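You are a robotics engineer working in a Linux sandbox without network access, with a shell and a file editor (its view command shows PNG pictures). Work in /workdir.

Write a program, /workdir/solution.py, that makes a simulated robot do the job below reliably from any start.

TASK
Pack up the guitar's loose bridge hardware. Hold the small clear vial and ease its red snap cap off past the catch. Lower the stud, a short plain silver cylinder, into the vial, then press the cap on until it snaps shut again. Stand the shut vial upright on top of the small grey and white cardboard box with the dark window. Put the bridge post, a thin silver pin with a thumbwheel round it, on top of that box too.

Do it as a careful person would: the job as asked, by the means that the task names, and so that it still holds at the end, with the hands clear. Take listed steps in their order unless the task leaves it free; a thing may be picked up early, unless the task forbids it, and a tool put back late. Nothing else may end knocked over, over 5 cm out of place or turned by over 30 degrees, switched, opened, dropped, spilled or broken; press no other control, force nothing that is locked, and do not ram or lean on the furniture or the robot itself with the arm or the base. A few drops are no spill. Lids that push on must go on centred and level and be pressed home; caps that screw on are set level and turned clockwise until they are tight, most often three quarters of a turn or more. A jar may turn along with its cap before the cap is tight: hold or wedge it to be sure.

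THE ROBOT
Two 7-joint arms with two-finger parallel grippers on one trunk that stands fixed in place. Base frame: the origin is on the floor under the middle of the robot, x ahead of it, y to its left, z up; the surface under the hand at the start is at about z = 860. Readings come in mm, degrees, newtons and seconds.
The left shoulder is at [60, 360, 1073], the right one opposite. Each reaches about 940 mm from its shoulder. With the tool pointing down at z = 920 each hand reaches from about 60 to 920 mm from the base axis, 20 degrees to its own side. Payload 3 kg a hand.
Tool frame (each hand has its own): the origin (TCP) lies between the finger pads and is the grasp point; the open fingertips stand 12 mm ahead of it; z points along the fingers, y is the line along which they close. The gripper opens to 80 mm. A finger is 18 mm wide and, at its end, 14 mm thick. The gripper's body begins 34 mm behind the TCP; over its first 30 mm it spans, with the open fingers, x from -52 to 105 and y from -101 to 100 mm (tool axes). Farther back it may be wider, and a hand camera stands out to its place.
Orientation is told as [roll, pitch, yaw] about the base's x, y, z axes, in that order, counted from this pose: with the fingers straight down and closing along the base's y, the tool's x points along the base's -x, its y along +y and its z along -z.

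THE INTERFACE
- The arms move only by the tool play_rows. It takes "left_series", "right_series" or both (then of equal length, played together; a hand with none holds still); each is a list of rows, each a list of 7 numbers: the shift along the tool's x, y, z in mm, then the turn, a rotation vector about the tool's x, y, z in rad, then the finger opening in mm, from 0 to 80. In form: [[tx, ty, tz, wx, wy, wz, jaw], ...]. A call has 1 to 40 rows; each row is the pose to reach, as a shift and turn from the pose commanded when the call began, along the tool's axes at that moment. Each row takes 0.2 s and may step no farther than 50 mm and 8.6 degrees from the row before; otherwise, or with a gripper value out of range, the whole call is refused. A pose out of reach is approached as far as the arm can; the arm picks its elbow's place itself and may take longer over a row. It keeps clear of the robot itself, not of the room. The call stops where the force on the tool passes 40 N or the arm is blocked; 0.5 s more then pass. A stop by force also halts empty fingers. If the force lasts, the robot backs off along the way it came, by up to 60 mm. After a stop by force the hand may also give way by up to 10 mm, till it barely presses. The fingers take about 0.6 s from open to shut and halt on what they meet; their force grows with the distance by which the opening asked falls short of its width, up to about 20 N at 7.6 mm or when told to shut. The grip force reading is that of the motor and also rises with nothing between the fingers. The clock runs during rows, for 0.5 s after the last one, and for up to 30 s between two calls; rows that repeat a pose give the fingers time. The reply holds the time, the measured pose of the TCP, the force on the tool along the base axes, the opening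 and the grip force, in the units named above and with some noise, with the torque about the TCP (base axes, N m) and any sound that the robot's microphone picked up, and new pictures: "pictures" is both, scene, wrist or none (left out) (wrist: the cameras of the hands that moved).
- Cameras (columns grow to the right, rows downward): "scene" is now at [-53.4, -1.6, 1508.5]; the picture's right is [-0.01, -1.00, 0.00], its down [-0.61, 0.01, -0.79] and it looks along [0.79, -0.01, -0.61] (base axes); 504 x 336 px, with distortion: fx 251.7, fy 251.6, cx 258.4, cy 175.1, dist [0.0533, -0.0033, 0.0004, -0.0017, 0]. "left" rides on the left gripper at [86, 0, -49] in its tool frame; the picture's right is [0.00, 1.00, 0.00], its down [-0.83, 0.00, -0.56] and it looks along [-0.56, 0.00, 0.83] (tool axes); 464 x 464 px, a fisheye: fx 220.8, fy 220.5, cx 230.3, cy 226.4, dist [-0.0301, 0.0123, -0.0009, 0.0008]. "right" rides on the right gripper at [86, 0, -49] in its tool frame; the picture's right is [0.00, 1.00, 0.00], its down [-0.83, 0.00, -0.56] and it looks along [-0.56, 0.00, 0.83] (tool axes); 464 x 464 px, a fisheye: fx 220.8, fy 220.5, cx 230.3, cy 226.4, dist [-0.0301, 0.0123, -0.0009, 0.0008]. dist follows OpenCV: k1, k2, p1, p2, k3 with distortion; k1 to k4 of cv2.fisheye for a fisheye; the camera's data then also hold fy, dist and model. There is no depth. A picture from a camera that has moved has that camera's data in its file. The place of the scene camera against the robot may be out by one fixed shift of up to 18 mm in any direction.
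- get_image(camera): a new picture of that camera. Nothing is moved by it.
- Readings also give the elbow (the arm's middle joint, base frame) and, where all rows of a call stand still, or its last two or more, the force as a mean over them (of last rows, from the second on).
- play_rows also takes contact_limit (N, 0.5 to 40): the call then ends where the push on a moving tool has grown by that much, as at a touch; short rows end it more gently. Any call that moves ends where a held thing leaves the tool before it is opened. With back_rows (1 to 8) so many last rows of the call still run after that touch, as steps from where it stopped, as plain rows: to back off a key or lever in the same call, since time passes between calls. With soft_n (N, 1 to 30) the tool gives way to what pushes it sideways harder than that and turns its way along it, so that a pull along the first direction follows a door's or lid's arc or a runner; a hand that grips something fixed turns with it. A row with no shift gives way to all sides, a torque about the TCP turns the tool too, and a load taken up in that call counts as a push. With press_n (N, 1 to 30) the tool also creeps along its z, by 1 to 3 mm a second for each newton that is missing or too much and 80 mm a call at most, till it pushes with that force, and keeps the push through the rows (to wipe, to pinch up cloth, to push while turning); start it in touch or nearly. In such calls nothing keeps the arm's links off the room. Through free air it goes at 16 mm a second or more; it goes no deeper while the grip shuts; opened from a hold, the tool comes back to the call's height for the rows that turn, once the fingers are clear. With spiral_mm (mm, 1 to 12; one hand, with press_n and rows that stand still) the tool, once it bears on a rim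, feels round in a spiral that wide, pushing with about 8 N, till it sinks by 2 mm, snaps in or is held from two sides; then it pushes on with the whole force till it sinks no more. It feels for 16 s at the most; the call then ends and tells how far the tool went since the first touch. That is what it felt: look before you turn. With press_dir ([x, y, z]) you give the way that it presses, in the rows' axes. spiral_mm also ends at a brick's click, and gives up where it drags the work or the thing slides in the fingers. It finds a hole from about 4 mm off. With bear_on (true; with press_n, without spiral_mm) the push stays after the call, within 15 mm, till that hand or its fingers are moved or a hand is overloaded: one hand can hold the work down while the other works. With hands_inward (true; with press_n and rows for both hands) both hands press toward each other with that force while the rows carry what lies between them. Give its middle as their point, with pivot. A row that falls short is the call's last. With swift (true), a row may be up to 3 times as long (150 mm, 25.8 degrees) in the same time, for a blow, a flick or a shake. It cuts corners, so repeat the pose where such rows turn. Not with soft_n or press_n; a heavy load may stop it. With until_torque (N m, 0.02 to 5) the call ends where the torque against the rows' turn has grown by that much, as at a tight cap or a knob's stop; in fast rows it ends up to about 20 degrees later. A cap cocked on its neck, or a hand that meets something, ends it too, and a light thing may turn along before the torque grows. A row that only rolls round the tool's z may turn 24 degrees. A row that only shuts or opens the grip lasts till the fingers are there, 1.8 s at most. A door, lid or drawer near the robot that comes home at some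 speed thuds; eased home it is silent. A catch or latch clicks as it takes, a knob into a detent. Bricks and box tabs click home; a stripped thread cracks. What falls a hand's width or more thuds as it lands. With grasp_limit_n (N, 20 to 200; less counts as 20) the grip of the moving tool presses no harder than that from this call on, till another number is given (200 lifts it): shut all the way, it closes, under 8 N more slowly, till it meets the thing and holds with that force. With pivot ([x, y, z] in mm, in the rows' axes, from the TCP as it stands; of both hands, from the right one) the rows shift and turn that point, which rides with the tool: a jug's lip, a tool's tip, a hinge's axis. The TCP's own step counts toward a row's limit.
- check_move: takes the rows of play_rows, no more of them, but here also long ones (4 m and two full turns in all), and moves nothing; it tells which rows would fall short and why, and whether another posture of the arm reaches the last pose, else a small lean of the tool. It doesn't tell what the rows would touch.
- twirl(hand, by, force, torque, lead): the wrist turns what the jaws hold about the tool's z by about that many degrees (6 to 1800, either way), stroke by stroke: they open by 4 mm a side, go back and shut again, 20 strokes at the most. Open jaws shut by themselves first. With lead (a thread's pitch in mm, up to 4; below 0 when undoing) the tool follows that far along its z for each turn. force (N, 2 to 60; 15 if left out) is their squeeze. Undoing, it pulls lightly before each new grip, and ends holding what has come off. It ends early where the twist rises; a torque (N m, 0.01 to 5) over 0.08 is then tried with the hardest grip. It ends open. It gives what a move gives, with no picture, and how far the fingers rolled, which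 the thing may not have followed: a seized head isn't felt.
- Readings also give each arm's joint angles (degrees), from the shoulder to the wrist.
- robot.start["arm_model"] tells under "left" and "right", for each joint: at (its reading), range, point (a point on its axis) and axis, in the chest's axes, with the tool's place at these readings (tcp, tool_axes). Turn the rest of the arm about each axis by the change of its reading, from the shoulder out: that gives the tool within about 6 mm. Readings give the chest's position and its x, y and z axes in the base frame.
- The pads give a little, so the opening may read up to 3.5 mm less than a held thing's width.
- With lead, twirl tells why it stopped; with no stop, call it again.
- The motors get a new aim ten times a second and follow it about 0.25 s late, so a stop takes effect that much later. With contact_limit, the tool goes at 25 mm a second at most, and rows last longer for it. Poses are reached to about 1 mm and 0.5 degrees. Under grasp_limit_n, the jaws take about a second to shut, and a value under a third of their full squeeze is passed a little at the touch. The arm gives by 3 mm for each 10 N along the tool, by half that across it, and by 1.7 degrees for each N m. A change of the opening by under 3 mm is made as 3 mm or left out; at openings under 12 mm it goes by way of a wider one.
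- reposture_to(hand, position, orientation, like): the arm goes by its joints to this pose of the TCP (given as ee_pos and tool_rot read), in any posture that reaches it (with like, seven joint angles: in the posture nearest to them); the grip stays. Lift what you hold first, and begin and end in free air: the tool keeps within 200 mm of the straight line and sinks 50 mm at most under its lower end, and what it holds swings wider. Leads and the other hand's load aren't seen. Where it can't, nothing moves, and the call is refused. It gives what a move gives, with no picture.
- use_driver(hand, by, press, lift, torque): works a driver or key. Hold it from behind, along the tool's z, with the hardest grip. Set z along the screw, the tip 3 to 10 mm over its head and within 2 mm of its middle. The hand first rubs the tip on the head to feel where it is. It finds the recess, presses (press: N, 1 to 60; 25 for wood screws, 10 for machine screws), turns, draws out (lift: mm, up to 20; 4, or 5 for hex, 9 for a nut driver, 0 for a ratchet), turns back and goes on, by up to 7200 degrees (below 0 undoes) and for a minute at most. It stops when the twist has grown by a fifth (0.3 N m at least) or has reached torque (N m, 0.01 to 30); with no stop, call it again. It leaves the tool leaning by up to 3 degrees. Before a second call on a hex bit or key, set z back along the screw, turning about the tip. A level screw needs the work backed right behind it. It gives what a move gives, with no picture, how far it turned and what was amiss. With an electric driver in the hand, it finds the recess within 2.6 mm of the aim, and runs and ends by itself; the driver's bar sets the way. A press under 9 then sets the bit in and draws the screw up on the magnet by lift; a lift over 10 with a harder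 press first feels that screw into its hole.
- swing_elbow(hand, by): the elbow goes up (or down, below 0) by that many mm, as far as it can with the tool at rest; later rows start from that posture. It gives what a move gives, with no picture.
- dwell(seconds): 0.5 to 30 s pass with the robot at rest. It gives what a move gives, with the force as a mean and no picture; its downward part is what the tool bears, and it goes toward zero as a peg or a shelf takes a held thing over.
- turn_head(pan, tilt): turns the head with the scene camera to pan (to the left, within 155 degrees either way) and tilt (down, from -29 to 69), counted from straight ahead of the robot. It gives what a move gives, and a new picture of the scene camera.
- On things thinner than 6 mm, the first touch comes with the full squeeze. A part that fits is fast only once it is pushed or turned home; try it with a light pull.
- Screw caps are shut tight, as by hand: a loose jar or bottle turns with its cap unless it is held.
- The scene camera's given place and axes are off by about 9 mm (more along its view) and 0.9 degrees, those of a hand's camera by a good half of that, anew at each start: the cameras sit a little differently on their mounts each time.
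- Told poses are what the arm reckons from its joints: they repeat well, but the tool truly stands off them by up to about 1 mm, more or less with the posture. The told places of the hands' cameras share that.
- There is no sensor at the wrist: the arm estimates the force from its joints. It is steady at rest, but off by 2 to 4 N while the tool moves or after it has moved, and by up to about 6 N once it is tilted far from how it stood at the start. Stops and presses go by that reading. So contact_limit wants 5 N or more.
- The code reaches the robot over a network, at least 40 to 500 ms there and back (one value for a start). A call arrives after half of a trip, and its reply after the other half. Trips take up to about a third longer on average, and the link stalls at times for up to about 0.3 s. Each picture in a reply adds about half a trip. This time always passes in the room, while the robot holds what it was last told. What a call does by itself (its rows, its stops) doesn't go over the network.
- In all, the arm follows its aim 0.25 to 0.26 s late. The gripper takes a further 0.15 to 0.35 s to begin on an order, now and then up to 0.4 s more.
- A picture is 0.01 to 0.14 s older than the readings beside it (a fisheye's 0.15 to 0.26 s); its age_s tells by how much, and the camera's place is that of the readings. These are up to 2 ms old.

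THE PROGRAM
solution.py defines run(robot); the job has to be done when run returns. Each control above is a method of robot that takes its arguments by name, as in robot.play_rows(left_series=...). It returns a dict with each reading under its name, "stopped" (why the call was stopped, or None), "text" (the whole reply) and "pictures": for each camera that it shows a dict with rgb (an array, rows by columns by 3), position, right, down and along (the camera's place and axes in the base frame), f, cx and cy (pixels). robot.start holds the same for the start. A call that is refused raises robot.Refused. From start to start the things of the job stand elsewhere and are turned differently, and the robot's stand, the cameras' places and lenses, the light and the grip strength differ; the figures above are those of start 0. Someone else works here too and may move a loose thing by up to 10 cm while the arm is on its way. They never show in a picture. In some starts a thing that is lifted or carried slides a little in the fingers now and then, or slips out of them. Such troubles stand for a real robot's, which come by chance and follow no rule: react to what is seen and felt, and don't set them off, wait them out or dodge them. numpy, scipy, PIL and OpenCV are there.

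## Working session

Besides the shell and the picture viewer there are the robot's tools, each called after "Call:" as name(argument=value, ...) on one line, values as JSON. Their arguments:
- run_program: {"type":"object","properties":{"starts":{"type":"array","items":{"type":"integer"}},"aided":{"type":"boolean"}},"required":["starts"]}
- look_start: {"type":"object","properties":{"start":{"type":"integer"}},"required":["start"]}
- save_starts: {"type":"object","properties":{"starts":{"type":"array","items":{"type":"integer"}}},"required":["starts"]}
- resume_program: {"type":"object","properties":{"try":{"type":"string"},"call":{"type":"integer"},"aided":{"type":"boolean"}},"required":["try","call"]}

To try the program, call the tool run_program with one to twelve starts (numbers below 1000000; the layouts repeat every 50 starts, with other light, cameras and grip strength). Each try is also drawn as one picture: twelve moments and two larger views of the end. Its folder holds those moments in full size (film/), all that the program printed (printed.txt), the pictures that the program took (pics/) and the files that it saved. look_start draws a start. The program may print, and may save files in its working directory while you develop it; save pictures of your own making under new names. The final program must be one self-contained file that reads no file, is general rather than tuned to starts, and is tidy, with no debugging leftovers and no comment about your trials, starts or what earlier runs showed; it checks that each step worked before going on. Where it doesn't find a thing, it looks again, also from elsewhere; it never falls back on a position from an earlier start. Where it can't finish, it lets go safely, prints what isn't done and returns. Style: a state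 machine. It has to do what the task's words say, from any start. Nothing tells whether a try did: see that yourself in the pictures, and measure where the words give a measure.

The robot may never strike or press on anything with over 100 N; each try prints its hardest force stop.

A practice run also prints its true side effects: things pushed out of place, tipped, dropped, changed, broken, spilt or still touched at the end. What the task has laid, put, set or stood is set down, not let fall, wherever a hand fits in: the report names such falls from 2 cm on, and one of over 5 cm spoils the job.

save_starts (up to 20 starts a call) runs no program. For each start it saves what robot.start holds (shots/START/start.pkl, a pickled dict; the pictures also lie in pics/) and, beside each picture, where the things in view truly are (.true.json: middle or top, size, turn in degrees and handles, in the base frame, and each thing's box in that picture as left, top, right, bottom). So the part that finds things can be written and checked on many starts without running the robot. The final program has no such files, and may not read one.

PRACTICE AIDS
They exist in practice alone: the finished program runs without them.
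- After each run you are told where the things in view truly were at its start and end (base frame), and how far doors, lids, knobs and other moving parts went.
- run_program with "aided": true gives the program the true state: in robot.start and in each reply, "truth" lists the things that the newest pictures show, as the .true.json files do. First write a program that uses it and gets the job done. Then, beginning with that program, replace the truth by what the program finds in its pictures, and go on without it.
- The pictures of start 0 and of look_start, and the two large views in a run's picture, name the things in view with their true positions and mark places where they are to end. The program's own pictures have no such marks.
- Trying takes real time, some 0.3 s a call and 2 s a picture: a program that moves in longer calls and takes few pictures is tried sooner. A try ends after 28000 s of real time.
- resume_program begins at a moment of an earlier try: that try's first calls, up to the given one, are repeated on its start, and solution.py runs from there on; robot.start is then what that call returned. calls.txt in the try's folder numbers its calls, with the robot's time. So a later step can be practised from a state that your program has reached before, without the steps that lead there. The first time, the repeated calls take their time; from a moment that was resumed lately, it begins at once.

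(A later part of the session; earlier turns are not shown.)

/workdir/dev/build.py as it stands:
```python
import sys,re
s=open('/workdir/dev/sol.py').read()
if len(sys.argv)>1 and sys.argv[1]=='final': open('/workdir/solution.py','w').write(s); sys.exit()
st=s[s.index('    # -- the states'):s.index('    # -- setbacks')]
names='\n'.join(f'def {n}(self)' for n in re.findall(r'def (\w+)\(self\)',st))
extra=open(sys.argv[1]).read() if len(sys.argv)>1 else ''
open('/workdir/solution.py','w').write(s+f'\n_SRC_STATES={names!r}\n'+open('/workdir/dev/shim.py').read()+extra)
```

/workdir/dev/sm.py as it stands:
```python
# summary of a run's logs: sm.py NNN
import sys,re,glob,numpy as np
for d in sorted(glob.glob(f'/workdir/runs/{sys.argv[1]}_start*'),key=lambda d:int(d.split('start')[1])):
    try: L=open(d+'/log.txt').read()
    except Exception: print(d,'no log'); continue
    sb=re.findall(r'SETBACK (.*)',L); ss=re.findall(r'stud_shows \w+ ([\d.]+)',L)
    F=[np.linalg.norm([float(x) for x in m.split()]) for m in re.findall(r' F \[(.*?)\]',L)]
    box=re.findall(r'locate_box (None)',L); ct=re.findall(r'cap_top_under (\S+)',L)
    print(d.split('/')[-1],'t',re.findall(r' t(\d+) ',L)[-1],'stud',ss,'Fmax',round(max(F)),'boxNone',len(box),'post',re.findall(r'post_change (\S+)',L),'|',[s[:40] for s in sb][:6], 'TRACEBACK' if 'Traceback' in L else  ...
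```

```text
truly, parts that move: box flap turns from 0 (shut) to 150 (open) degrees: -0 at the start, -0 to -0 on the way, -0 at the end; test box level knob turns from 0 (shut) to 270 (open) degrees: 0 at the start, 0 to 0 on the way, 0 at the end; caliper slider slides from 0 (shut) to 110 (open) mm: -0 at the start, -0 to -0 on the way, 0 at the end; test box toggle switch turns from 32 (shut) to -32 (open) degrees: 32 at the start, 32 to 32 on the way, 32 at the end; middle bench drawer slides from 0 (shut) to 340 (open) mm: 0 at the start, 0 to 0 on the way, 0 at the end; notebook cover turns from 0 (shut) to 175 (open) degrees: -0 at the start, -0 to -0 on the way, -0 at the end
shut_vial: the cap slipped out of the right hand
set_aside: the post slipped out of the left hand
The job is done.

start 1600: the program ran to its end; ended at 288 s after 181 calls; force stops 0; side effects: none; picture: runs/030_start1600/film.png
truly, at the start (base frame, mm): fret wire vial middle [500.0, 100.0, 878.0], turned -90.0 degrees; tailpiece stud middle [797.0, -210.0, 868.0], turned -90.0 degrees; bridge box middle [748.0, -262.0, 876.0], turned -68.0 degrees; bridge post middle [601.0, 375.0, 867.0], turned 117.0 degrees; body routing template middle [470.0, -238.0, 868.0], turned -90.0 degrees; unfinished guitar body middle [548.0, -340.0, 899.0], turned -95.0 degrees; red vial cap middle [500.0, 100.0, 902.0], turned -90.0 degrees; green pencil middle [609.0, -467.0, 925.0], turned 121.0 degrees; box flap middle [723.0, -203.0, 877.0], turned to -0.0 degrees (shut 0.0, open 150.0); cavity cover template middle [645.0, -50.0, 862.0], turned -90.0 degrees; vernier caliper middle [662.0, -42.0, 866.0], turned -106.0 degrees; pickup test box middle [739.0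, -103.0, 880.0], turned -122.0 degrees; test box level knob middle [752.0, -78.0, 903.0], turned to 0.0 degrees (shut 0.0, open 270.0); drill chuck key middle [732.0, -351.0, 869.0], turned -180.0 degrees; small yellow screwdriver middle [743.0, -367.0, 866.0], turned 43.0 degrees; caliper slider middle [684.0, 11.0, 867.0], slid to -0.0 (shut 0.0, open 110.0)
truly, at the end (base frame, mm): fret wire vial middle [762.0, -299.0, 911.0], turned 90.0 degrees; tailpiece stud middle [761.0, -298.0, 904.0], turned 94.0 degrees; bridge box middle [748.0, -262.0, 876.0], turned -68.0 degrees; bridge post middle [731.0, -222.0, 900.0], turned 114.0 degrees; red vial cap middle [762.0, -299.0, 935.0], turned 90.0 degrees; box flap middle [723.0, -203.0, 877.0], turned to -0.0 degrees (shut 0.0, open 150.0); test box toggle switch middle [703.0, -130.0, 908.0], turned to 32.0 degrees (shut 32.0, open -32.0); pickup test box middle [739.0, -103.0, 880.0], turned -122.0 degrees; test box level knob middle [752.0, -78.0, 903.0], turned to 0.0 degrees (shut 0.0, open 270.0); drill chuck key middle [732.0, -351.0, 869.0], turned -180.0 degrees; small yellow screwdriver middle [743.0, -367.0, 866.0], turned 43.0 degrees; amber screwdriver middle [764.0, -371.0, 868.0], turned 53.0 degrees; long steel ruler middle [922.0, -314.0, 886.0], turned -107.0 degrees; vernier caliper middle [662.0, -42.0, 866.0], turned -106.0 degrees; cavity cover template middle [645.0, -50.0, 862.0], turned -90.0 degrees; black centre punch middle [756.0, -424.0, 865.0], turned -123.0 degrees
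truly, parts that move: box flap turns from 0 (shut) to 150 (open) degrees: -0 at the start, -0 to -0 on the way, -0 at the end; test box level knob turns from 0 (shut) to 270 (open) degrees: 0 at the start, 0 to 0 on the way, 0 at the end; caliper slider slides from 0 (shut) to 110 (open) mm: -0 at the start, -0 to -0 on the way, -0 at the end; middle bench drawer slides from 0 (shut) to 340 (open) mm: 0 at the start, 0 to 0 on the way, 0 at the end; test box toggle switch turns from 32 (shut) to -32 (open) degrees: 32 at the start, 32 to 32 on the way, 32 at the end; ceiling spotlight switch turns from -28 (shut) to 28 (open) degrees: 28 at the start, 28 to 28 on the way, 28 at the end; bench lamp switch turns from -28 (shut) to 28 (open) degrees: 28 at the start, 28 to 28 on the way, 28 at the end; notebook cover turns from 0 (shut) to 175 (open) degrees: -0 at the start, -0 to -0 on the way, -0 at the end
The job is done.

start 1651: the program ran to its end; ended at 276 s after 162 calls; force stops 0; side effects: none; picture: runs/030_start1651/film.png
truly, at the start (base frame, mm): fret wire vial middle [550.0, 150.0, 878.0], turned -90.0 degrees; tailpiece stud middle [847.0, -160.0, 868.0], turned -90.0 degrees; bridge box middle [798.0, -212.0, 876.0], turned -68.0 degrees; bridge post middle [432.0, 259.0, 867.0], turned 150.0 degrees; unfinished guitar body middle [598.0, -290.0, 899.0], turned -95.0 degrees; green pencil middle [659.0, -417.0, 925.0], turned 121.0 degrees; red vial cap middle [550.0, 150.0, 902.0], turned -90.0 degrees; box flap middle [773.0, -153.0, 877.0], turned to -0.0 degrees (shut 0.0, open 150.0); drill chuck key middle [782.0, -300.0, 869.0], turned -180.0 degrees; body routing template middle [521.0, -188.0, 868.0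], turned -90.0 degrees; small yellow screwdriver middle [793.0, -316.0, 866.0], turned 43.0 degrees; amber screwdriver middle [814.0, -320.0, 868.0], turned 53.0 degrees; test box level knob middle [802.0, -28.0, 903.0], turned to 0.0 degrees (shut 0.0, open 270.0); pickup test box middle [789.0, -53.0, 880.0], turned -122.0 degrees; black centre punch middle [807.0, -373.0, 865.0], turned -123.0 degrees; cavity cover template middle [695.0, 0.0, 862.0], turned -90.0 degrees
truly, at the end (base frame, mm): fret wire vial middle [815.0, -248.0, 911.0], turned 90.0 degrees; tailpiece stud middle [813.0, -249.0, 904.0], turned 89.0 degrees; bridge box middle [798.0, -212.0, 876.0], turned -68.0 degrees; bridge post middle [782.0, -172.0, 900.0], turned 113.0 degrees; red vial cap middle [815.0, -248.0, 935.0], turned 90.0 degrees; box flap middle [773.0, -153.0, 877.0], turned to -0.0 degrees (shut 0.0, open 150.0); test box toggle switch middle [753.0, -80.0, 908.0], turned to 32.0 degrees (shut 32.0, open -32.0); pickup test box middle [789.0, -53.0, 880.0], turned -122.0 degrees; test box level knob middle [802.0, -28.0, 903.0], turned to 0.0 degrees (shut 0.0, open 270.0); drill chuck key middle [782.0, -300.0, 869.0], turned -180.0 degrees; small yellow screwdriver middle [793.0, -316.0, 866.0], turned 43.0 degrees; amber screwdriver middle [814.0, -320.0, 868.0], turned 53.0 degrees; long steel ruler middle [972.0, -264.0, 886.0], turned -107.0 degrees; vernier caliper middle [712.0, 8.0, 866.0], turned -106.0 degrees; black centre punch middle [807.0, -373.0, 865.0], turned -123.0 degrees; cavity cover template middle [695.0, 0.0, 862.0], turned -90.0 degrees
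truly, parts that move: box flap turns from 0 (shut) to 150 (open) degrees: -0 at the start, -0 to -0 on the way, -0 at the end; test box level knob turns from 0 (shut) to 270 (open) degrees: 0 at the start, 0 to 0 on the way, 0 at the end; caliper slider slides from 0 (shut) to 110 (open) mm: -0 at the start, -0 to -0 on the way, -0 at the end; test box toggle switch turns from 32 (shut) to -32 (open) degrees: 32 at the start, 32 to 32 on the way, 32 at the end; middle bench drawer slides from 0 (shut) to 340 (open) mm: 0 at the start, 0 to 0 on the way, 0 at the end; right bench drawer slides from 0 (shut) to 340 (open) mm: 62 at the start, 62 to 62 on the way, 62 at the end; notebook cover turns from 0 (shut) to 175 (open) degrees: -0 at the start, -0 to -0 on the way, -0 at the end
The job is done.

start 1702: the program ran to its end; ended at 383 s after 217 calls; force stops 0; side effects: none; picture: runs/030_start1702/film.png
truly, at the start (base frame, mm): fret wire vial middle [500.0, 100.0, 878.0], turned -90.0 degrees; tailpiece stud middle [797.0, -210.0, 868.0], turned -90.0 degrees; bridge box middle [748.0, -262.0, 876.0], turned -68.0 degrees; bridge post middle [457.0, 403.0, 867.0], turned -20.0 degrees; unfinished guitar body middle [548.0, -340.0, 899.0], turned -95.0 degrees; body routing template middle [470.0, -238.0, 868.0], turned -90.0 degrees; green pencil middle [609.0, -467.0, 925.0], turned 121.0 degrees; box flap middle [723.0, -203.0, 877.0], turned to -0.0 degrees (shut 0.0, open 150.0); drill chuck key middle [732.0, -351.0, 869.0], turned -180.0 degrees; red vial cap middle [500.0, 100.0, 902.0], turned -90.0 degrees; small yellow screwdriver middle [743.0, -367.0, 866.0], turned 43.0 degrees; amber screwdriver middle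 [764.0, -371.0, 868.0], turned 53.0 degrees; maple headstock veneer middle [695.0, 380.0, 861.0], turned -93.0 degrees; cavity cover template middle [645.0, -50.0, 862.0], turned -90.0 degrees; pickup test box middle [739.0, -103.0, 880.0], turned -122.0 degrees; black humbucker pickup middle [820.0, 220.0, 869.0], turned -69.0 degrees
truly, at the end (base frame, mm): fret wire vial middle [762.0, -298.0, 911.0], turned 89.0 degrees; tailpiece stud middle [761.0, -299.0, 904.0], turned 85.0 degrees; bridge box middle [748.0, -262.0, 876.0], turned -68.0 degrees; bridge post middle [733.0, -221.0, 900.0], turned 108.0 degrees; red vial cap middle [762.0, -298.0, 935.0], turned -8.0 degrees; box flap middle [723.0, -203.0, 877.0], turned to -0.0 degrees (shut 0.0, open 150.0); test box toggle switch middle [703.0, -130.0, 908.0], turned to 32.0 degrees (shut 32.0, open -32.0); pickup test box middle [739.0, -103.0, 880.0], turned -122.0 degrees; test box level knob middle [752.0, -78.0, 903.0], turned to 0.0 degrees (shut 0.0, open 270.0); drill chuck key middle [732.0, -351.0, 869.0], turned -180.0 degrees; small yellow screwdriver middle [743.0, -367.0, 866.0], turned 43.0 degrees; amber screwdriver middle [764.0, -371.0, 868.0], turned 53.0 degrees; long steel ruler middle [922.0, -314.0, 886.0], turned -107.0 degrees; vernier caliper middle [662.0, -42.0, 866.0], turned -106.0 degrees; cavity cover template middle [645.0, -50.0, 862.0], turned -90.0 degrees; black centre punch middle [756.0, -424.0, 865.0], turned -123.0 degrees
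truly, parts that move: box flap turns from 0 (shut) to 150 (open) degrees: -0 at the start, -0 to -0 on the way, -0 at the end; test box level knob turns from 0 (shut) to 270 (open) degrees: 0 at the start, 0 to 0 on the way, 0 at the end; test box toggle switch turns from 32 (shut) to -32 (open) degrees: 32 at the start, 32 to 32 on the way, 32 at the end; caliper slider slides from 0 (shut) to 110 (open) mm: -0 at the start, -0 to -0 on the way, -0 at the end; middle bench drawer slides from 0 (shut) to 340 (open) mm: 0 at the start, 0 to 0 on the way, 0 at the end; notebook cover turns from 0 (shut) to 175 (open) degrees: -0 at the start, -0 to -0 on the way, -0 at the end; right bench drawer slides from 0 (shut) to 340 (open) mm: 62 at the start, 62 to 62 on the way, 62 at the end
shut_vial: the cap slipped out of the right hand
The job is done.

start 1753: the program ran to its end; ended at 285 s after 161 calls; force stops 0; side effects: none; picture: runs/030_start1753/film.png
truly, at the start (base frame, mm): fret wire vial middle [500.0, 100.0, 878.0], turned -90.0 degrees; tailpiece stud middle [797.0, -210.0, 868.0], turned -90.0 degrees; bridge box middle [748.0, -262.0, 876.0], turned -68.0 degrees; bridge post middle [409.0, 160.0, 867.0], turned 121.0 degrees; unfinished guitar body middle [548.0, -340.0, 899.0], turned -95.0 degrees; green pencil middle [609.0, -467.0, 925.0], turned 121.0 degrees; body routing template middle [471.0, -238.0, 868.0], turned -90.0 degrees; drill chuck key middle [732.0, -350.0, 869.0], turned -180.0 degrees; box flap middle [723.0, -203.0, 877.0], turned to -0.0 degrees (shut 0.0, open 150.0); small yellow screwdriver middle [743.0, -366.0, 866.0], turned 43.0 degrees; amber screwdriver middle [764.0, -370.0,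 868.0], turned 53.0 degrees; red vial cap middle [500.0, 100.0, 902.0], turned -90.0 degrees; black centre punch middle [757.0, -423.0, 865.0], turned -123.0 degrees; pickup test box middle [739.0, -103.0, 880.0], turned -122.0 degrees; black humbucker pickup middle [820.0, 220.0, 869.0], turned -69.0 degrees; green set square middle [776.0, -561.0, 908.0], turned -134.0 degrees
truly, at the end (base frame, mm): fret wire vial middle [762.0, -297.0, 911.0], turned 89.0 degrees; tailpiece stud middle [761.0, -297.0, 904.0], turned 94.0 degrees; bridge box middle [748.0, -262.0, 876.0], turned -68.0 degrees; bridge post middle [737.0, -236.0, 900.0], turned -66.0 degrees; red vial cap middle [762.0, -297.0, 935.0], turned 89.0 degrees; box flap middle [723.0, -203.0, 877.0], turned to 0.0 degrees (shut 0.0, open 150.0); test box toggle switch middle [703.0, -130.0, 908.0], turned to 32.0 degrees (shut 32.0, open -32.0); pickup test box middle [739.0, -103.0, 880.0], turned -122.0 degrees; test box level knob middle [752.0, -78.0, 903.0], turned to 0.0 degrees (shut 0.0, open 270.0); drill chuck key middle [732.0, -350.0, 869.0], turned -180.0 degrees; small yellow screwdriver middle [743.0, -366.0, 866.0], turned 43.0 degrees; amber screwdriver middle [764.0, -370.0, 868.0], turned 53.0 degrees; long steel ruler middle [922.0, -314.0, 886.0], turned -107.0 degrees; vernier caliper middle [662.0, -42.0, 866.0], turned -106.0 degrees; cavity cover template middle [645.0, -50.0, 862.0], turned -90.0 degrees; black centre punch middle [757.0, -423.0, 865.0], turned -123.0 degrees
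truly, parts that move: box flap turns from 0 (shut) to 150 (open) degrees: -0 at the start, -0 to -0 on the way, 0 at the end; middle bench drawer slides from 0 (shut) to 340 (open) mm: 0 at the start, 0 to 0 on the way, 0 at the end; test box level knob turns from 0 (shut) to 270 (open) degrees: 0 at the start, 0 to 0 on the way, 0 at the end; caliper slider slides from 0 (shut) to 110 (open) mm: -0 at the start, -0 to -0 on the way, -0 at the end; test box toggle switch turns from 32 (shut) to -32 (open) degrees: 32 at the start, 32 to 32 on the way, 32 at the end; notebook cover turns from 0 (shut) to 175 (open) degrees: -0 at the start, -0 to -0 on the way, -0 at the end; right bench drawer slides from 0 (shut) to 340 (open) mm: 62 at the start, 62 to 62 on the way, 62 at the end
The job is done.

start 1804: the program ran to its end; ended at 306 s after 194 calls; force stops 0; side effects: none; picture: runs/030_start1804/film.png
truly, at the start (base frame, mm): fret wire vial middle [500.0, 100.0, 878.0], turned -90.0 degrees; tailpiece stud middle [797.0, -210.0, 868.0], turned -90.0 degrees; bridge box middle [748.0, -262.0, 876.0], turned -68.0 degrees; bridge post middle [537.0, 123.0, 867.0], turned 122.0 degrees; red vial cap middle [500.0, 100.0, 902.0], turned -90.0 degrees; unfinished guitar body middle [548.0, -340.0, 899.0], turned -95.0 degrees; body routing template middle [470.0, -238.0, 868.0], turned -90.0 degrees; caliper slider middle [684.0, 11.0, 867.0], slid to -0.0 (shut 0.0, open 110.0); black humbucker pickup middle [820.0, 220.0, 869.0], turned -69.0 degrees; vernier caliper middle [662.0, -42.0, 866.0], turned -106.0 degrees; box flap middle [723.0, -203.0, 877.0], turned to -0.0 degrees (shut 0.0, open 150.0); cavity cover template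 middle [645.0, -50.0, 862.0], turned -90.0 degrees; maple headstock veneer middle [695.0, 380.0, 861.0], turned -93.0 degrees; green pencil middle [609.0, -467.0, 925.0], turned 121.0 degrees; test box level knob middle [752.0, -78.0, 903.0], turned to 0.0 degrees (shut 0.0, open 270.0); pickup test box middle [739.0, -103.0, 880.0], turned -122.0 degrees
truly, at the end (base frame, mm): fret wire vial middle [759.0, -298.0, 911.0], turned 89.0 degrees; tailpiece stud middle [759.0, -298.0, 904.0], turned 92.0 degrees; bridge box middle [748.0, -262.0, 876.0], turned -68.0 degrees; bridge post middle [733.0, -223.0, 900.0], turned 118.0 degrees; red vial cap middle [759.0, -298.0, 935.0], turned 90.0 degrees; box flap middle [723.0, -203.0, 877.0], turned to 0.0 degrees (shut 0.0, open 150.0); test box toggle switch middle [703.0, -130.0, 908.0], turned to 32.0 degrees (shut 32.0, open -32.0); pickup test box middle [739.0, -103.0, 880.0], turned -122.0 degrees; test box level knob middle [752.0, -78.0, 903.0], turned to 0.0 degrees (shut 0.0, open 270.0); drill chuck key middle [732.0, -351.0, 869.0], turned -180.0 degrees; small yellow screwdriver middle [743.0, -367.0, 866.0], turned 43.0 degrees; amber screwdriver middle [764.0, -371.0, 868.0], turned 53.0 degrees; long steel ruler middle [922.0, -314.0, 886.0], turned -107.0 degrees; cavity cover template middle [645.0, -50.0, 862.0], turned -90.0 degrees; vernier caliper middle [662.0, -42.0, 866.0], turned -106.0 degrees; black centre punch middle [756.0, -424.0, 865.0], turned -123.0 degrees
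truly, parts that move: caliper slider slides from 0 (shut) to 110 (open) mm: -0 at the start, -0 to -0 on the way, -0 at the end; box flap turns from 0 (shut) to 150 (open) degrees: -0 at the start, -0 to -0 on the way, 0 at the end; test box level knob turns from 0 (shut) to 270 (open) degrees: 0 at the start, 0 to 0 on the way, 0 at the end; middle bench drawer slides from 0 (shut) to 340 (open) mm: 0 at the start, 0 to 0 on the way, 0 at the end; test box toggle switch turns from 32 (shut) to -32 (open) degrees: 32 at the start, 32 to 32 on the way, 32 at the end; bench lamp switch turns from -28 (shut) to 28 (open) degrees: 28 at the start, 28 to 28 on the way, 28 at the end; ceiling spotlight switch turns from -28 (shut) to 28 (open) degrees: 28 at the start, 28 to 28 on the way, 28 at the end; notebook cover turns from 0 (shut) to 175 (open) degrees: -0 at the start, -0 to -0 on the way, -0 at the end
take_post: the fingers didn't get round the post
The job is done.
```

```bash
cd /workdir/dev; python3 sm.py 030; grep -n -B25 -A25 "SETBACK" /workdir/runs/030_start1324/log.txt | cut -c1-190 | head -90
```

```text
030_start1273 t 447 stud ['0.37'] Fmax 9 boxNone 0 post ['0.202'] | ['the stud slipped out of the right hand', "the fingers didn't get round the post", 'the post slipped out of the right hand'] 
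030_start1324 t 307 stud ['0.37'] Fmax 12 boxNone 0 post ['0.190'] | ['the stud missed the vial'] 
030_start1375 t 307 stud ['0.48'] Fmax 12 boxNone 0 post ['0.234'] | [] 
030_start1426 t 283 stud ['0.38'] Fmax 9 boxNone 0 post ['0.200'] | [] 
030_start1477 t 373 stud ['0.37'] Fmax 10 boxNone 0 post ['0.177'] | [] 
030_start1528 t 353 stud ['0.44'] Fmax 9 boxNone 0 post ['0.186'] | ['the cap slipped out of the right hand'] 
030_start1579 t 480 stud ['0.37'] Fmax 12 boxNone 0 post ['0.178'] | ['the cap slipped out of the right hand', 'the post slipped out of the left hand'] 
030_start1600 t 287 stud ['0.50'] Fmax 13 boxNone 0 post ['0.168'] | [] 
030_start1651 t 276 stud ['0.35'] Fmax 11 boxNone 0 post ['0.168'] | [] 
030_start1702 t 383 stud ['0.44'] Fmax 10 boxNone 0 post ['0.183'] | ['the cap slipped out of the right hand'] 
030_start1753 t 284 stud ['0.43'] Fmax 11 boxNone 0 post ['0.194'] | [] 
030_start1804 t 306 stud ['0.53'] Fmax 11 boxNone 0 post ['0.206'] | ["the fingers didn't get round the post"] 
101-      spots [0.63, 0.17, 0.15]
102-      ident stud upright [ 796.5 -161.2  876. ] 0.60 err [-0.5 -1.2] yaw 0 dyaw 90
103-      ident stud lying [ 669.7 -131.5  867. ] 0.24 err [-127.3   28.5] yaw 100 dyaw -170
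104-      ident stud lying [ 751.3 -137.4  867. ] 0.34 err [-45.7  22.6] yaw 120 dyaw -150
105-    #77 t104 r n13 [ 796.5 -162.1  958.7] [   0.3    0.1 -157. ] F [0.3 0.4 0.2] gap 34.5 J7 -183.0  
106-    #78 t106 r n9 [ 796.4 -161.5  913.6] [   0.3    0.1 -157.1] F [ 0.6  0.2 -0.3] gap 34.5 J7 -182.5 cl 
107-  #79 look 23_take_stud right 
108-      ident stud upright [ 796.  -159.8  876. ] 0.58 err [-1.   0.2] yaw 0 dyaw 90
109-    #80 t107 r n2 [ 796.3 -160.6  914. ] [  -0.2    0.2 -157.1] F [ 0.6 -0.9 -0.2] gap 34.5 J7 -182.7  
110-    #81 t108 r n2 [ 795.9 -159.5  914. ] [  -0.2    0.2 -157.1] F [ 0.1 -0.8 -0.2] gap 34.5 J7 -182.6  
111-    #82 t110 r n7 [ 795.7 -160.6  882.9] [  -0.2    0.2 -157.1] F [1.1 0.  0.1] gap 34.5 J7 -182.3 cl 
112-    #83 t112 r n4 [ 795.8 -160.3  878.9] [  -0.2    0.2 -157.1] F [ 0.4  1.3 -0.3] gap 34.5 J7 -182.3 cl 
113-      straddle stud upright sure [203.1   0.    0.   33. ] True [ 795.8 -160.3  878.9]
114-    #84 t113 r n3 [ 795.7 -160.2  878.9] [   0.3    0.1 -157.1] F [-0.2  0.7 -0.7] gap 13.1 J7 -182.0  
115-STATE insert_stud
116-    #85 t115 r n7 [ 795.9 -160.7  954.1] [  -0.2    0.2 -157.1] F [ 0.3  0.7 -0.9] gap 13.1 J7 -183.4  
117-    #86 t118 r n12 [740.3 -29.6 953.6] [  0.    0.4 147. ] F [ 1.   0.8 -1.1] gap 13.1 J7 -118.7  
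118-    #87 t122 r n15 [569.5  45.6 955.7] [ 0.2  0.  89.9] F [ 1.5  0.6 -1.7] gap 13.1 J7 -51.6  
119-    #88 t124 r n9 [ 569.9   45.6 1061.6] [ 0.   0.5 89.9] F [ 0.6  0.5 -0.2] gap 13.1 J7 -51.2  
120-  #89 look 24_insert_stud left  stud([570.0, 44.0, 1051.0], 155.0, 0)
121-    #90 t127 r n11 [ 529.7  170.2 1062.1] [ 0.   0.4 89.9] F [ 0.   1.3 -0.5] gap 13.1 J7 -40.9  
122-    #91 t128 r n3 [ 529.8  170.6 1051.5] [ 0.   0.5 89.9] F [0.6 1.6 0.5] gap 13.1 J7 -40.8 cl 
123-    #92 t131 r n13 [ 529.7  170.9 1044.8] [ 0.   0.5 89.9] F [-0.1  0.3  1. ] gap 13.1 J7 -40.7 cl stopped in row 12 (right hand): the force on the tool changed by as much as was asked; 
124-    #93 t132 r n1 [ 529.9  170.8 1046.7] [ 0.   0.5 89.9] F [ 0.8  0.7 -0.6] gap 13.1 J7 -40.7  
125-    #94 t132 r n1 [ 529.8  170.8 1061.7] [ 0.1  0.5 89.9] F [ 0.4  0.  -1.5] gap 13.1 J7 -40.7  
126:SETBACK the stud missed the vial
127-STATE recover
128-STATE insert_stud
129-    #95 t134 r n2 [ 529.3  172.9 1060.6] [ 0.   0.5 89.9] F [ 0.9 -0.9 -0.8] gap 13.1 J7 -40.6  
130-    #96 t134 r n2 [ 529.3  172.8 1050.8] [ 0.   0.4 89.9] F [ 0.9 -0.1 -0.1] gap 13.1 J7 -40.5 cl 
131-    #97 t138 r n13 [ 529.5  173.1 1038.6] [ 0.   0.4 89.9] F [0.1 0.2 0.6] gap 13.1 J7 -40.5 cl 
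132-    #98 t139 r n3 [ 529.6  173.1 1038.5] [ 0.   0.4 89.9] F [ 0.3 -0.2  1.2] gap 22.1 J7 -40.5  
133-STATE check_stud
134-    #99 t140 r n2 [ 529.8  172.8 1057.6] [ 0.   0.5 89.9] F [ 0.4  0.1 -0.4] gap 22.1 J7 -40.5  
135-    #100 t142 r n5 [ 569.2   45.5 1059.2] [ 0.   0.4 89.9] F [ 0.1  0.2 -0.4] gap 22.1 J7 -51.1  
136-  #101 look 25_check_stud left  vial([530.0, 172.0, 1008.0], 156.0, 0) stud([530.0, 171.0, 1002.0], 155.0, 0)
137-      stud_shows True 0.37 ring 0.03
138-STATE take_cap
139-    #102 t147 l n25 [ 529.2  500.2 1005.5] [-86.  -89.9  -3.9] F [-3.2 -1.7 -1. ] gap 23.0 J7 -120.6  
140-    #103 t149 r n5 [486.1 114.2 957.9] [ 0.1  0.1 89.9] F [ 0.9  0.4 -0.5] gap 22.1 J7 -40.6  
141-  #104 look 26_take_cap right  vial([529.0, 501.0, 1010.0], 156.0, 0) stud([529.0, 501.0, 1003.0], 155.0, 0)
142-      spots [0.83]
143-      ident cap upright [485.2  43.5 866. ] 0.75 err [-0.8 -1.5] yaw 0 dyaw -162
144-    #105 t150 r n3 [485.4  43.3 957.6] [ 0.  -0.1 89.9] F [-0.5  0.5  0. ] gap 43.0 J7 -45.7  
145-    #106 t153 r n10 [485.9  43.1 910.5] [ 0.   0.  89.9] F [1.  0.1 0.4] gap 43.0 J7 -46.4 cl 
146-  #107 look 27_take_cap right  stud([530.0, 501.0, 1003.0], 155.0, 0)
147-      ident cap upright [485.8  45.5 866. ] 0.73 err [-0.2  0.5] yaw 0 dyaw -162
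148-    #108 t154 r n2 [485.4  45.6 910.2] [ 0.   0.  89.9] F [-0.5  0.2  0.5] gap 43.0 J7 -46.1  
149-    #109 t156 r n7 [485.6  45.5 878.8] [ 0.   0.  89.9] F [-0.3  0.1 -0.2] gap 43.0 J7 -46.0 cl 
150-    #110 t157 r n4 [485.7  45.7 875.4] [ 0.  -0.1 89.9] F [-0.1 -0.3 -0.9] gap 43.0 J7 -46.0 cl 
151-      straddle cap upright sure [89.9  0.   0.  43. ] True [485.7  45.7 875.4]
```

```bash
cd /workdir/dev; grep -n -B32 -A30 "SETBACK" /workdir/runs/030_start1804/log.txt | cut -c1-190 | head -90
```

```text
173-    #133 t199 r n6 [ 788.1 -206.6 1030. ] [-0.2  0.2 52.3] F [ 1.8 -1.5 -1. ] gap 34.6 J7 -43.1  
174-  #134 look 28_stand_vial right  cap([759.0, -298.0, 935.0], 90.0, 0) vial([759.0, -298.0, 911.0], 89.0, 0) stud([759.0, -298.0, 904.0], 92.0, 0)
175-      ident vial upright [ 758.2 -298.7  935. ] 0.62 err [-0.8 -0.7] yaw 0 dyaw -90
176-STATE take_post
177-    #135 t202 r n15 [ 439.9 -600.  1078.3] [ 0.3 -0.3  0.1] F [ 2.5 -1.6 -0.6] gap 34.6 J7 -23.7  
178-    #136 t204 l n4 [ 560.2  289.8 1096.5] [ 0.1  0.  -0.3] F [-0.4  1.   0.3] gap 47.9 J7 7.4  
179-  #137 look 29_take_post left 
180-      spots [0.55, 0.32, 0.29, 0.28, 0.26]
181-      ident post lying [538.  116.5 867.9] 0.37 err [-2.6 -0.7] yaw 120 dyaw -2
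182-      ident post lying [517.  540.2 867.9] 0.27 err [-23.6 423. ] yaw 30 dyaw -92
183-      ident post lying [655.2  38.8 867.9] 0.30 err [114.6 -78.5] yaw 300 dyaw 178
184-      ident post lying [646.2 520.  867.9] 0.22 err [105.6 402.8] yaw 10 dyaw -112
185-      ident post lying [701.8 518.2 867.9] 0.28 err [161.1 401. ] yaw 160 dyaw 38
186-      ident post lying [470.5 442.2 867.9] 0.17 err [-70.1 325. ] yaw 150 dyaw 28
187-    #138 t207 l n10 [ 439.2  600.5 1080.1] [-0.1 -0.1  0.1] F [-0.3 -0.9  1.1] gap 47.9 J7 -26.7  
188-    #139 t212 r n20 [610.2 115.1 955.3] [-0.4  0.2 -0.1] F [ 1.6 -3.  -1.1] gap 34.6 J7 43.2  
189-  #140 look 30_take_post right 
190-      spots [0.58, 0.27]
191-      ident post lying [538.8 118.2 867.9] 0.51 err [-1.9  1. ] yaw 120 dyaw -2
192-      ident post lying [652.2  51.  867.9] 0.38 err [111.6 -66.2] yaw 0 dyaw -122
193-    #141 t215 r n10 [573.9  58.5 957.7] [  0.2   0.1 -60.2] F [ 1.9 -0.5 -0.4] gap 34.6 J7 98.0  
194-  #142 look 31_take_post right 
195-      ident post lying [540.2 118.8 867.9] 0.52 err [-0.4  1.5] yaw 120 dyaw -2
196-    #143 t217 r n6 [540.6 118.3 957.9] [  0.2   0.  -60.1] F [ 3.8 -2.3  0.2] gap 34.6 J7 104.1  
197-    #144 t218 r n2 [539.6 118.2 958.2] [ -0.2   0.4 -60.1] F [ 3.4 -2.4  0.1] gap 34.6 J7 103.8  
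198-    #145 t219 r n2 [540.5 117.8 958. ] [ -0.2   0.4 -60.1] F [ 2.7 -2.3 -0.7] gap 34.6 J7 103.8  
199-    #146 t220 r n2 [540.5 119.1 957.9] [  0.2   0.1 -60.1] F [ 0.9 -1.   0.2] gap 34.6 J7 104.2  
200-    #147 t224 r n16 [540.3 119.7 878.6] [  0.2   0.1 -60.1] F [ 2.5 -0.2 -0.8] gap 34.6 J7 104.0 cl 
201-    #148 t225 r n4 [539.8 119.6 875.2] [  0.2   0.1 -60.1] F [ 2.7 -1.5  0. ] gap 34.6 J7 104.0 cl 
202-      straddle post lying sure [-60.   0.   0.  34.] True [539.8 119.6 875.2]
203-    #149 t227 r n3 [539.7 119.6 875.2] [  0.2   0.1 -60.1] F [ 2.9 -1.5  0. ] gap 0.0 J7 104.0  
204-    #150 t228 r n3 [539.7 119.6 875.2] [  0.2   0.1 -60.1] F [ 2.5 -1.6  0. ] gap 34.0 J7 104.0  
205:SETBACK the fingers didn't get round the post
206-STATE recover
207-    #151 t230 r n6 [540.1 119.3 957.8] [  0.2   0.1 -60.1] F [ 1.4 -1.5 -2.2] gap 34.0 J7 104.2  
208-STATE take_post
209-    #152 t231 r n3 [574.4  57.2 958.1] [  0.2   0.1 -60.1] F [ 2.5 -1.8  0. ] gap 34.0 J7 97.9  
210-  #153 look 32_take_post right  post([468.0, 102.0, 867.0], 175.0, 29)
211-      spots [0.45, 0.21]
212-      ident post lying [467.  110.2 867.9] 0.34 err [-7.8  8.8] yaw 270 dyaw 95
213-      ident post lying [613.5   6.  867.9] 0.23 err [138.7 -95.4] yaw 220 dyaw 45
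214-    #154 t240 r n36 [ 750.1 -359.8 1010.1] [   0.2   -0.3 -179.8] F [ 3.1 -1.2 -1.1] gap 79.5 J7 -174.2  
215-  #155 look 33_take_post right 
216-    #156 t241 r n5 [ 737.3 -228.2 1010.5] [  -0.2   -0.1 -169.3] F [ 3.  -2.5 -0.7] gap 79.5 J7 -172.5  
217-  #157 look 34_take_post right 
218-    #158 t243 r n5 [ 699.7 -101.7 1008.6] [   0.2    0.1 -157.8] F [ 3.2 -1.3 -1. ] gap 79.5 J7 -172.0  
219-  #159 look 35_take_post right 
220-    #160 t245 r n5 [ 638.3   16.4 1010.6] [   0.2    0.1 -147. ] F [ 1.8 -1.4 -1.1] gap 79.5 J7 -170.3  
221-  #161 look 36_take_post right 
222-    #162 t246 r n5 [ 556.2  119.  1011.1] [  -0.1   -0.2 -136. ] F [ 1.1 -1.4 -0.9] gap 79.5 J7 -169.2  
223-  #163 look 37_take_post right 
224-    #164 t248 r n5 [ 456.5  205.2 1009.9] [  -0.1    0.4 -125.2] F [ 2.7 -0.9  0. ] gap 79.5 J7 -167.6  
225-  #165 look 38_take_post right 
226-    #166 t250 r n6 [ 364.4   73.2 1010. ] [   0.     0.  -125.2] F [ 1.9 -1.6 -2.4] gap 79.5 J7 -178.9  
227-  #167 look 39_take_post right 
228-    #168 t252 r n5 [ 466.6  -18.1 1010.1] [   0.1   -0.5 -139.6] F [ 1.7  0.1 -1.5] gap 79.5 J7 -179.2  
229-  #169 look 40_take_post right 
230-    #170 t254 r n5 [ 540.5 -135.7 1010.3] [  -0.1    0.4 -155.1] F [ 2.6  0.  -1.9] gap 79.5 J7 -179.5  
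231-  #171 look 41_take_post right 
232-      changed [(0.56, [760, -310, 883]), (0.42, [470, 104, 868]), (0.16, [496, 76, 938])]
233-    #172 t263 r n8 [405.4  73.9 957.8] [  -0.1   -0.1 -155.2] F [ 2.7 -1.5 -2. ] gap 79.5 J7 -145.9  
234-  #173 look 42_take_post right 
235-      ident post lying [476.  101.  867.9] 0.48 err [ 1.2 -0.4] yaw 170 dyaw -5
```

```bash
cd /workdir/dev; python3 - <<'E'
import ast,re,collections
s=open('sol.py').read(); t=ast.parse(s)
words=collections.Counter(re.findall(r'[A-Za-z_]\w*',s))
for n in ast.walk(t):
    if isinstance(n,(ast.FunctionDef,ast.ClassDef)) and words[n.name]<2: print('unused def',n.name)
    if isinstance(n,ast.Name) and isinstance(n.ctx,ast.Store) and words[n.id]<2: print('unused name',n.id,n.lineno)
    if isinstance(n,ast.Attribute) and isinstance(n.ctx,ast.Store) and words[n.attr]<2: print('unused attr',n.attr)
    if isinstance(n,ast.FunctionDef):
        loads={x.id for x in ast.walk(n) if isinstance(x,ast.Name) and isinstance(x.ctx,ast.Load)}
        for a in n.args.args:
            if a.arg not in loads and a.arg!='self': print('unused arg',n.name,a.arg)
        for x in ast.walk(n):
            if isinstance(x,ast.Name) and isinstance(x.ctx,ast.Store) and x.id not in loads and x.id!='_': print('unused local',n.name,x.id)
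# attributes stored but never loaded
st={x.attr for x in ast.walk(t) if isinstance(x,ast.Attribute) and isinstance(x.ctx,ast.Store)}
ld={x.attr for x in ast.walk(t) if isinstance(x,ast.Attribute) and isinstance(x.ctx,ast.Load)}
print('attrs never read',st-ld)
print('max line',max(map(len,s.splitlines())),'lines',s.count('\n'))
print([l for l in s.splitlines() if re.search(r'truth|open\(|debug|trial|start \d|run \d',l)])
E
python3 build.py final; cmp sol.py /workdir/solution.py && echo same
```

```text
attrs never read set()
max line 119 lines 1295
[]
same
```

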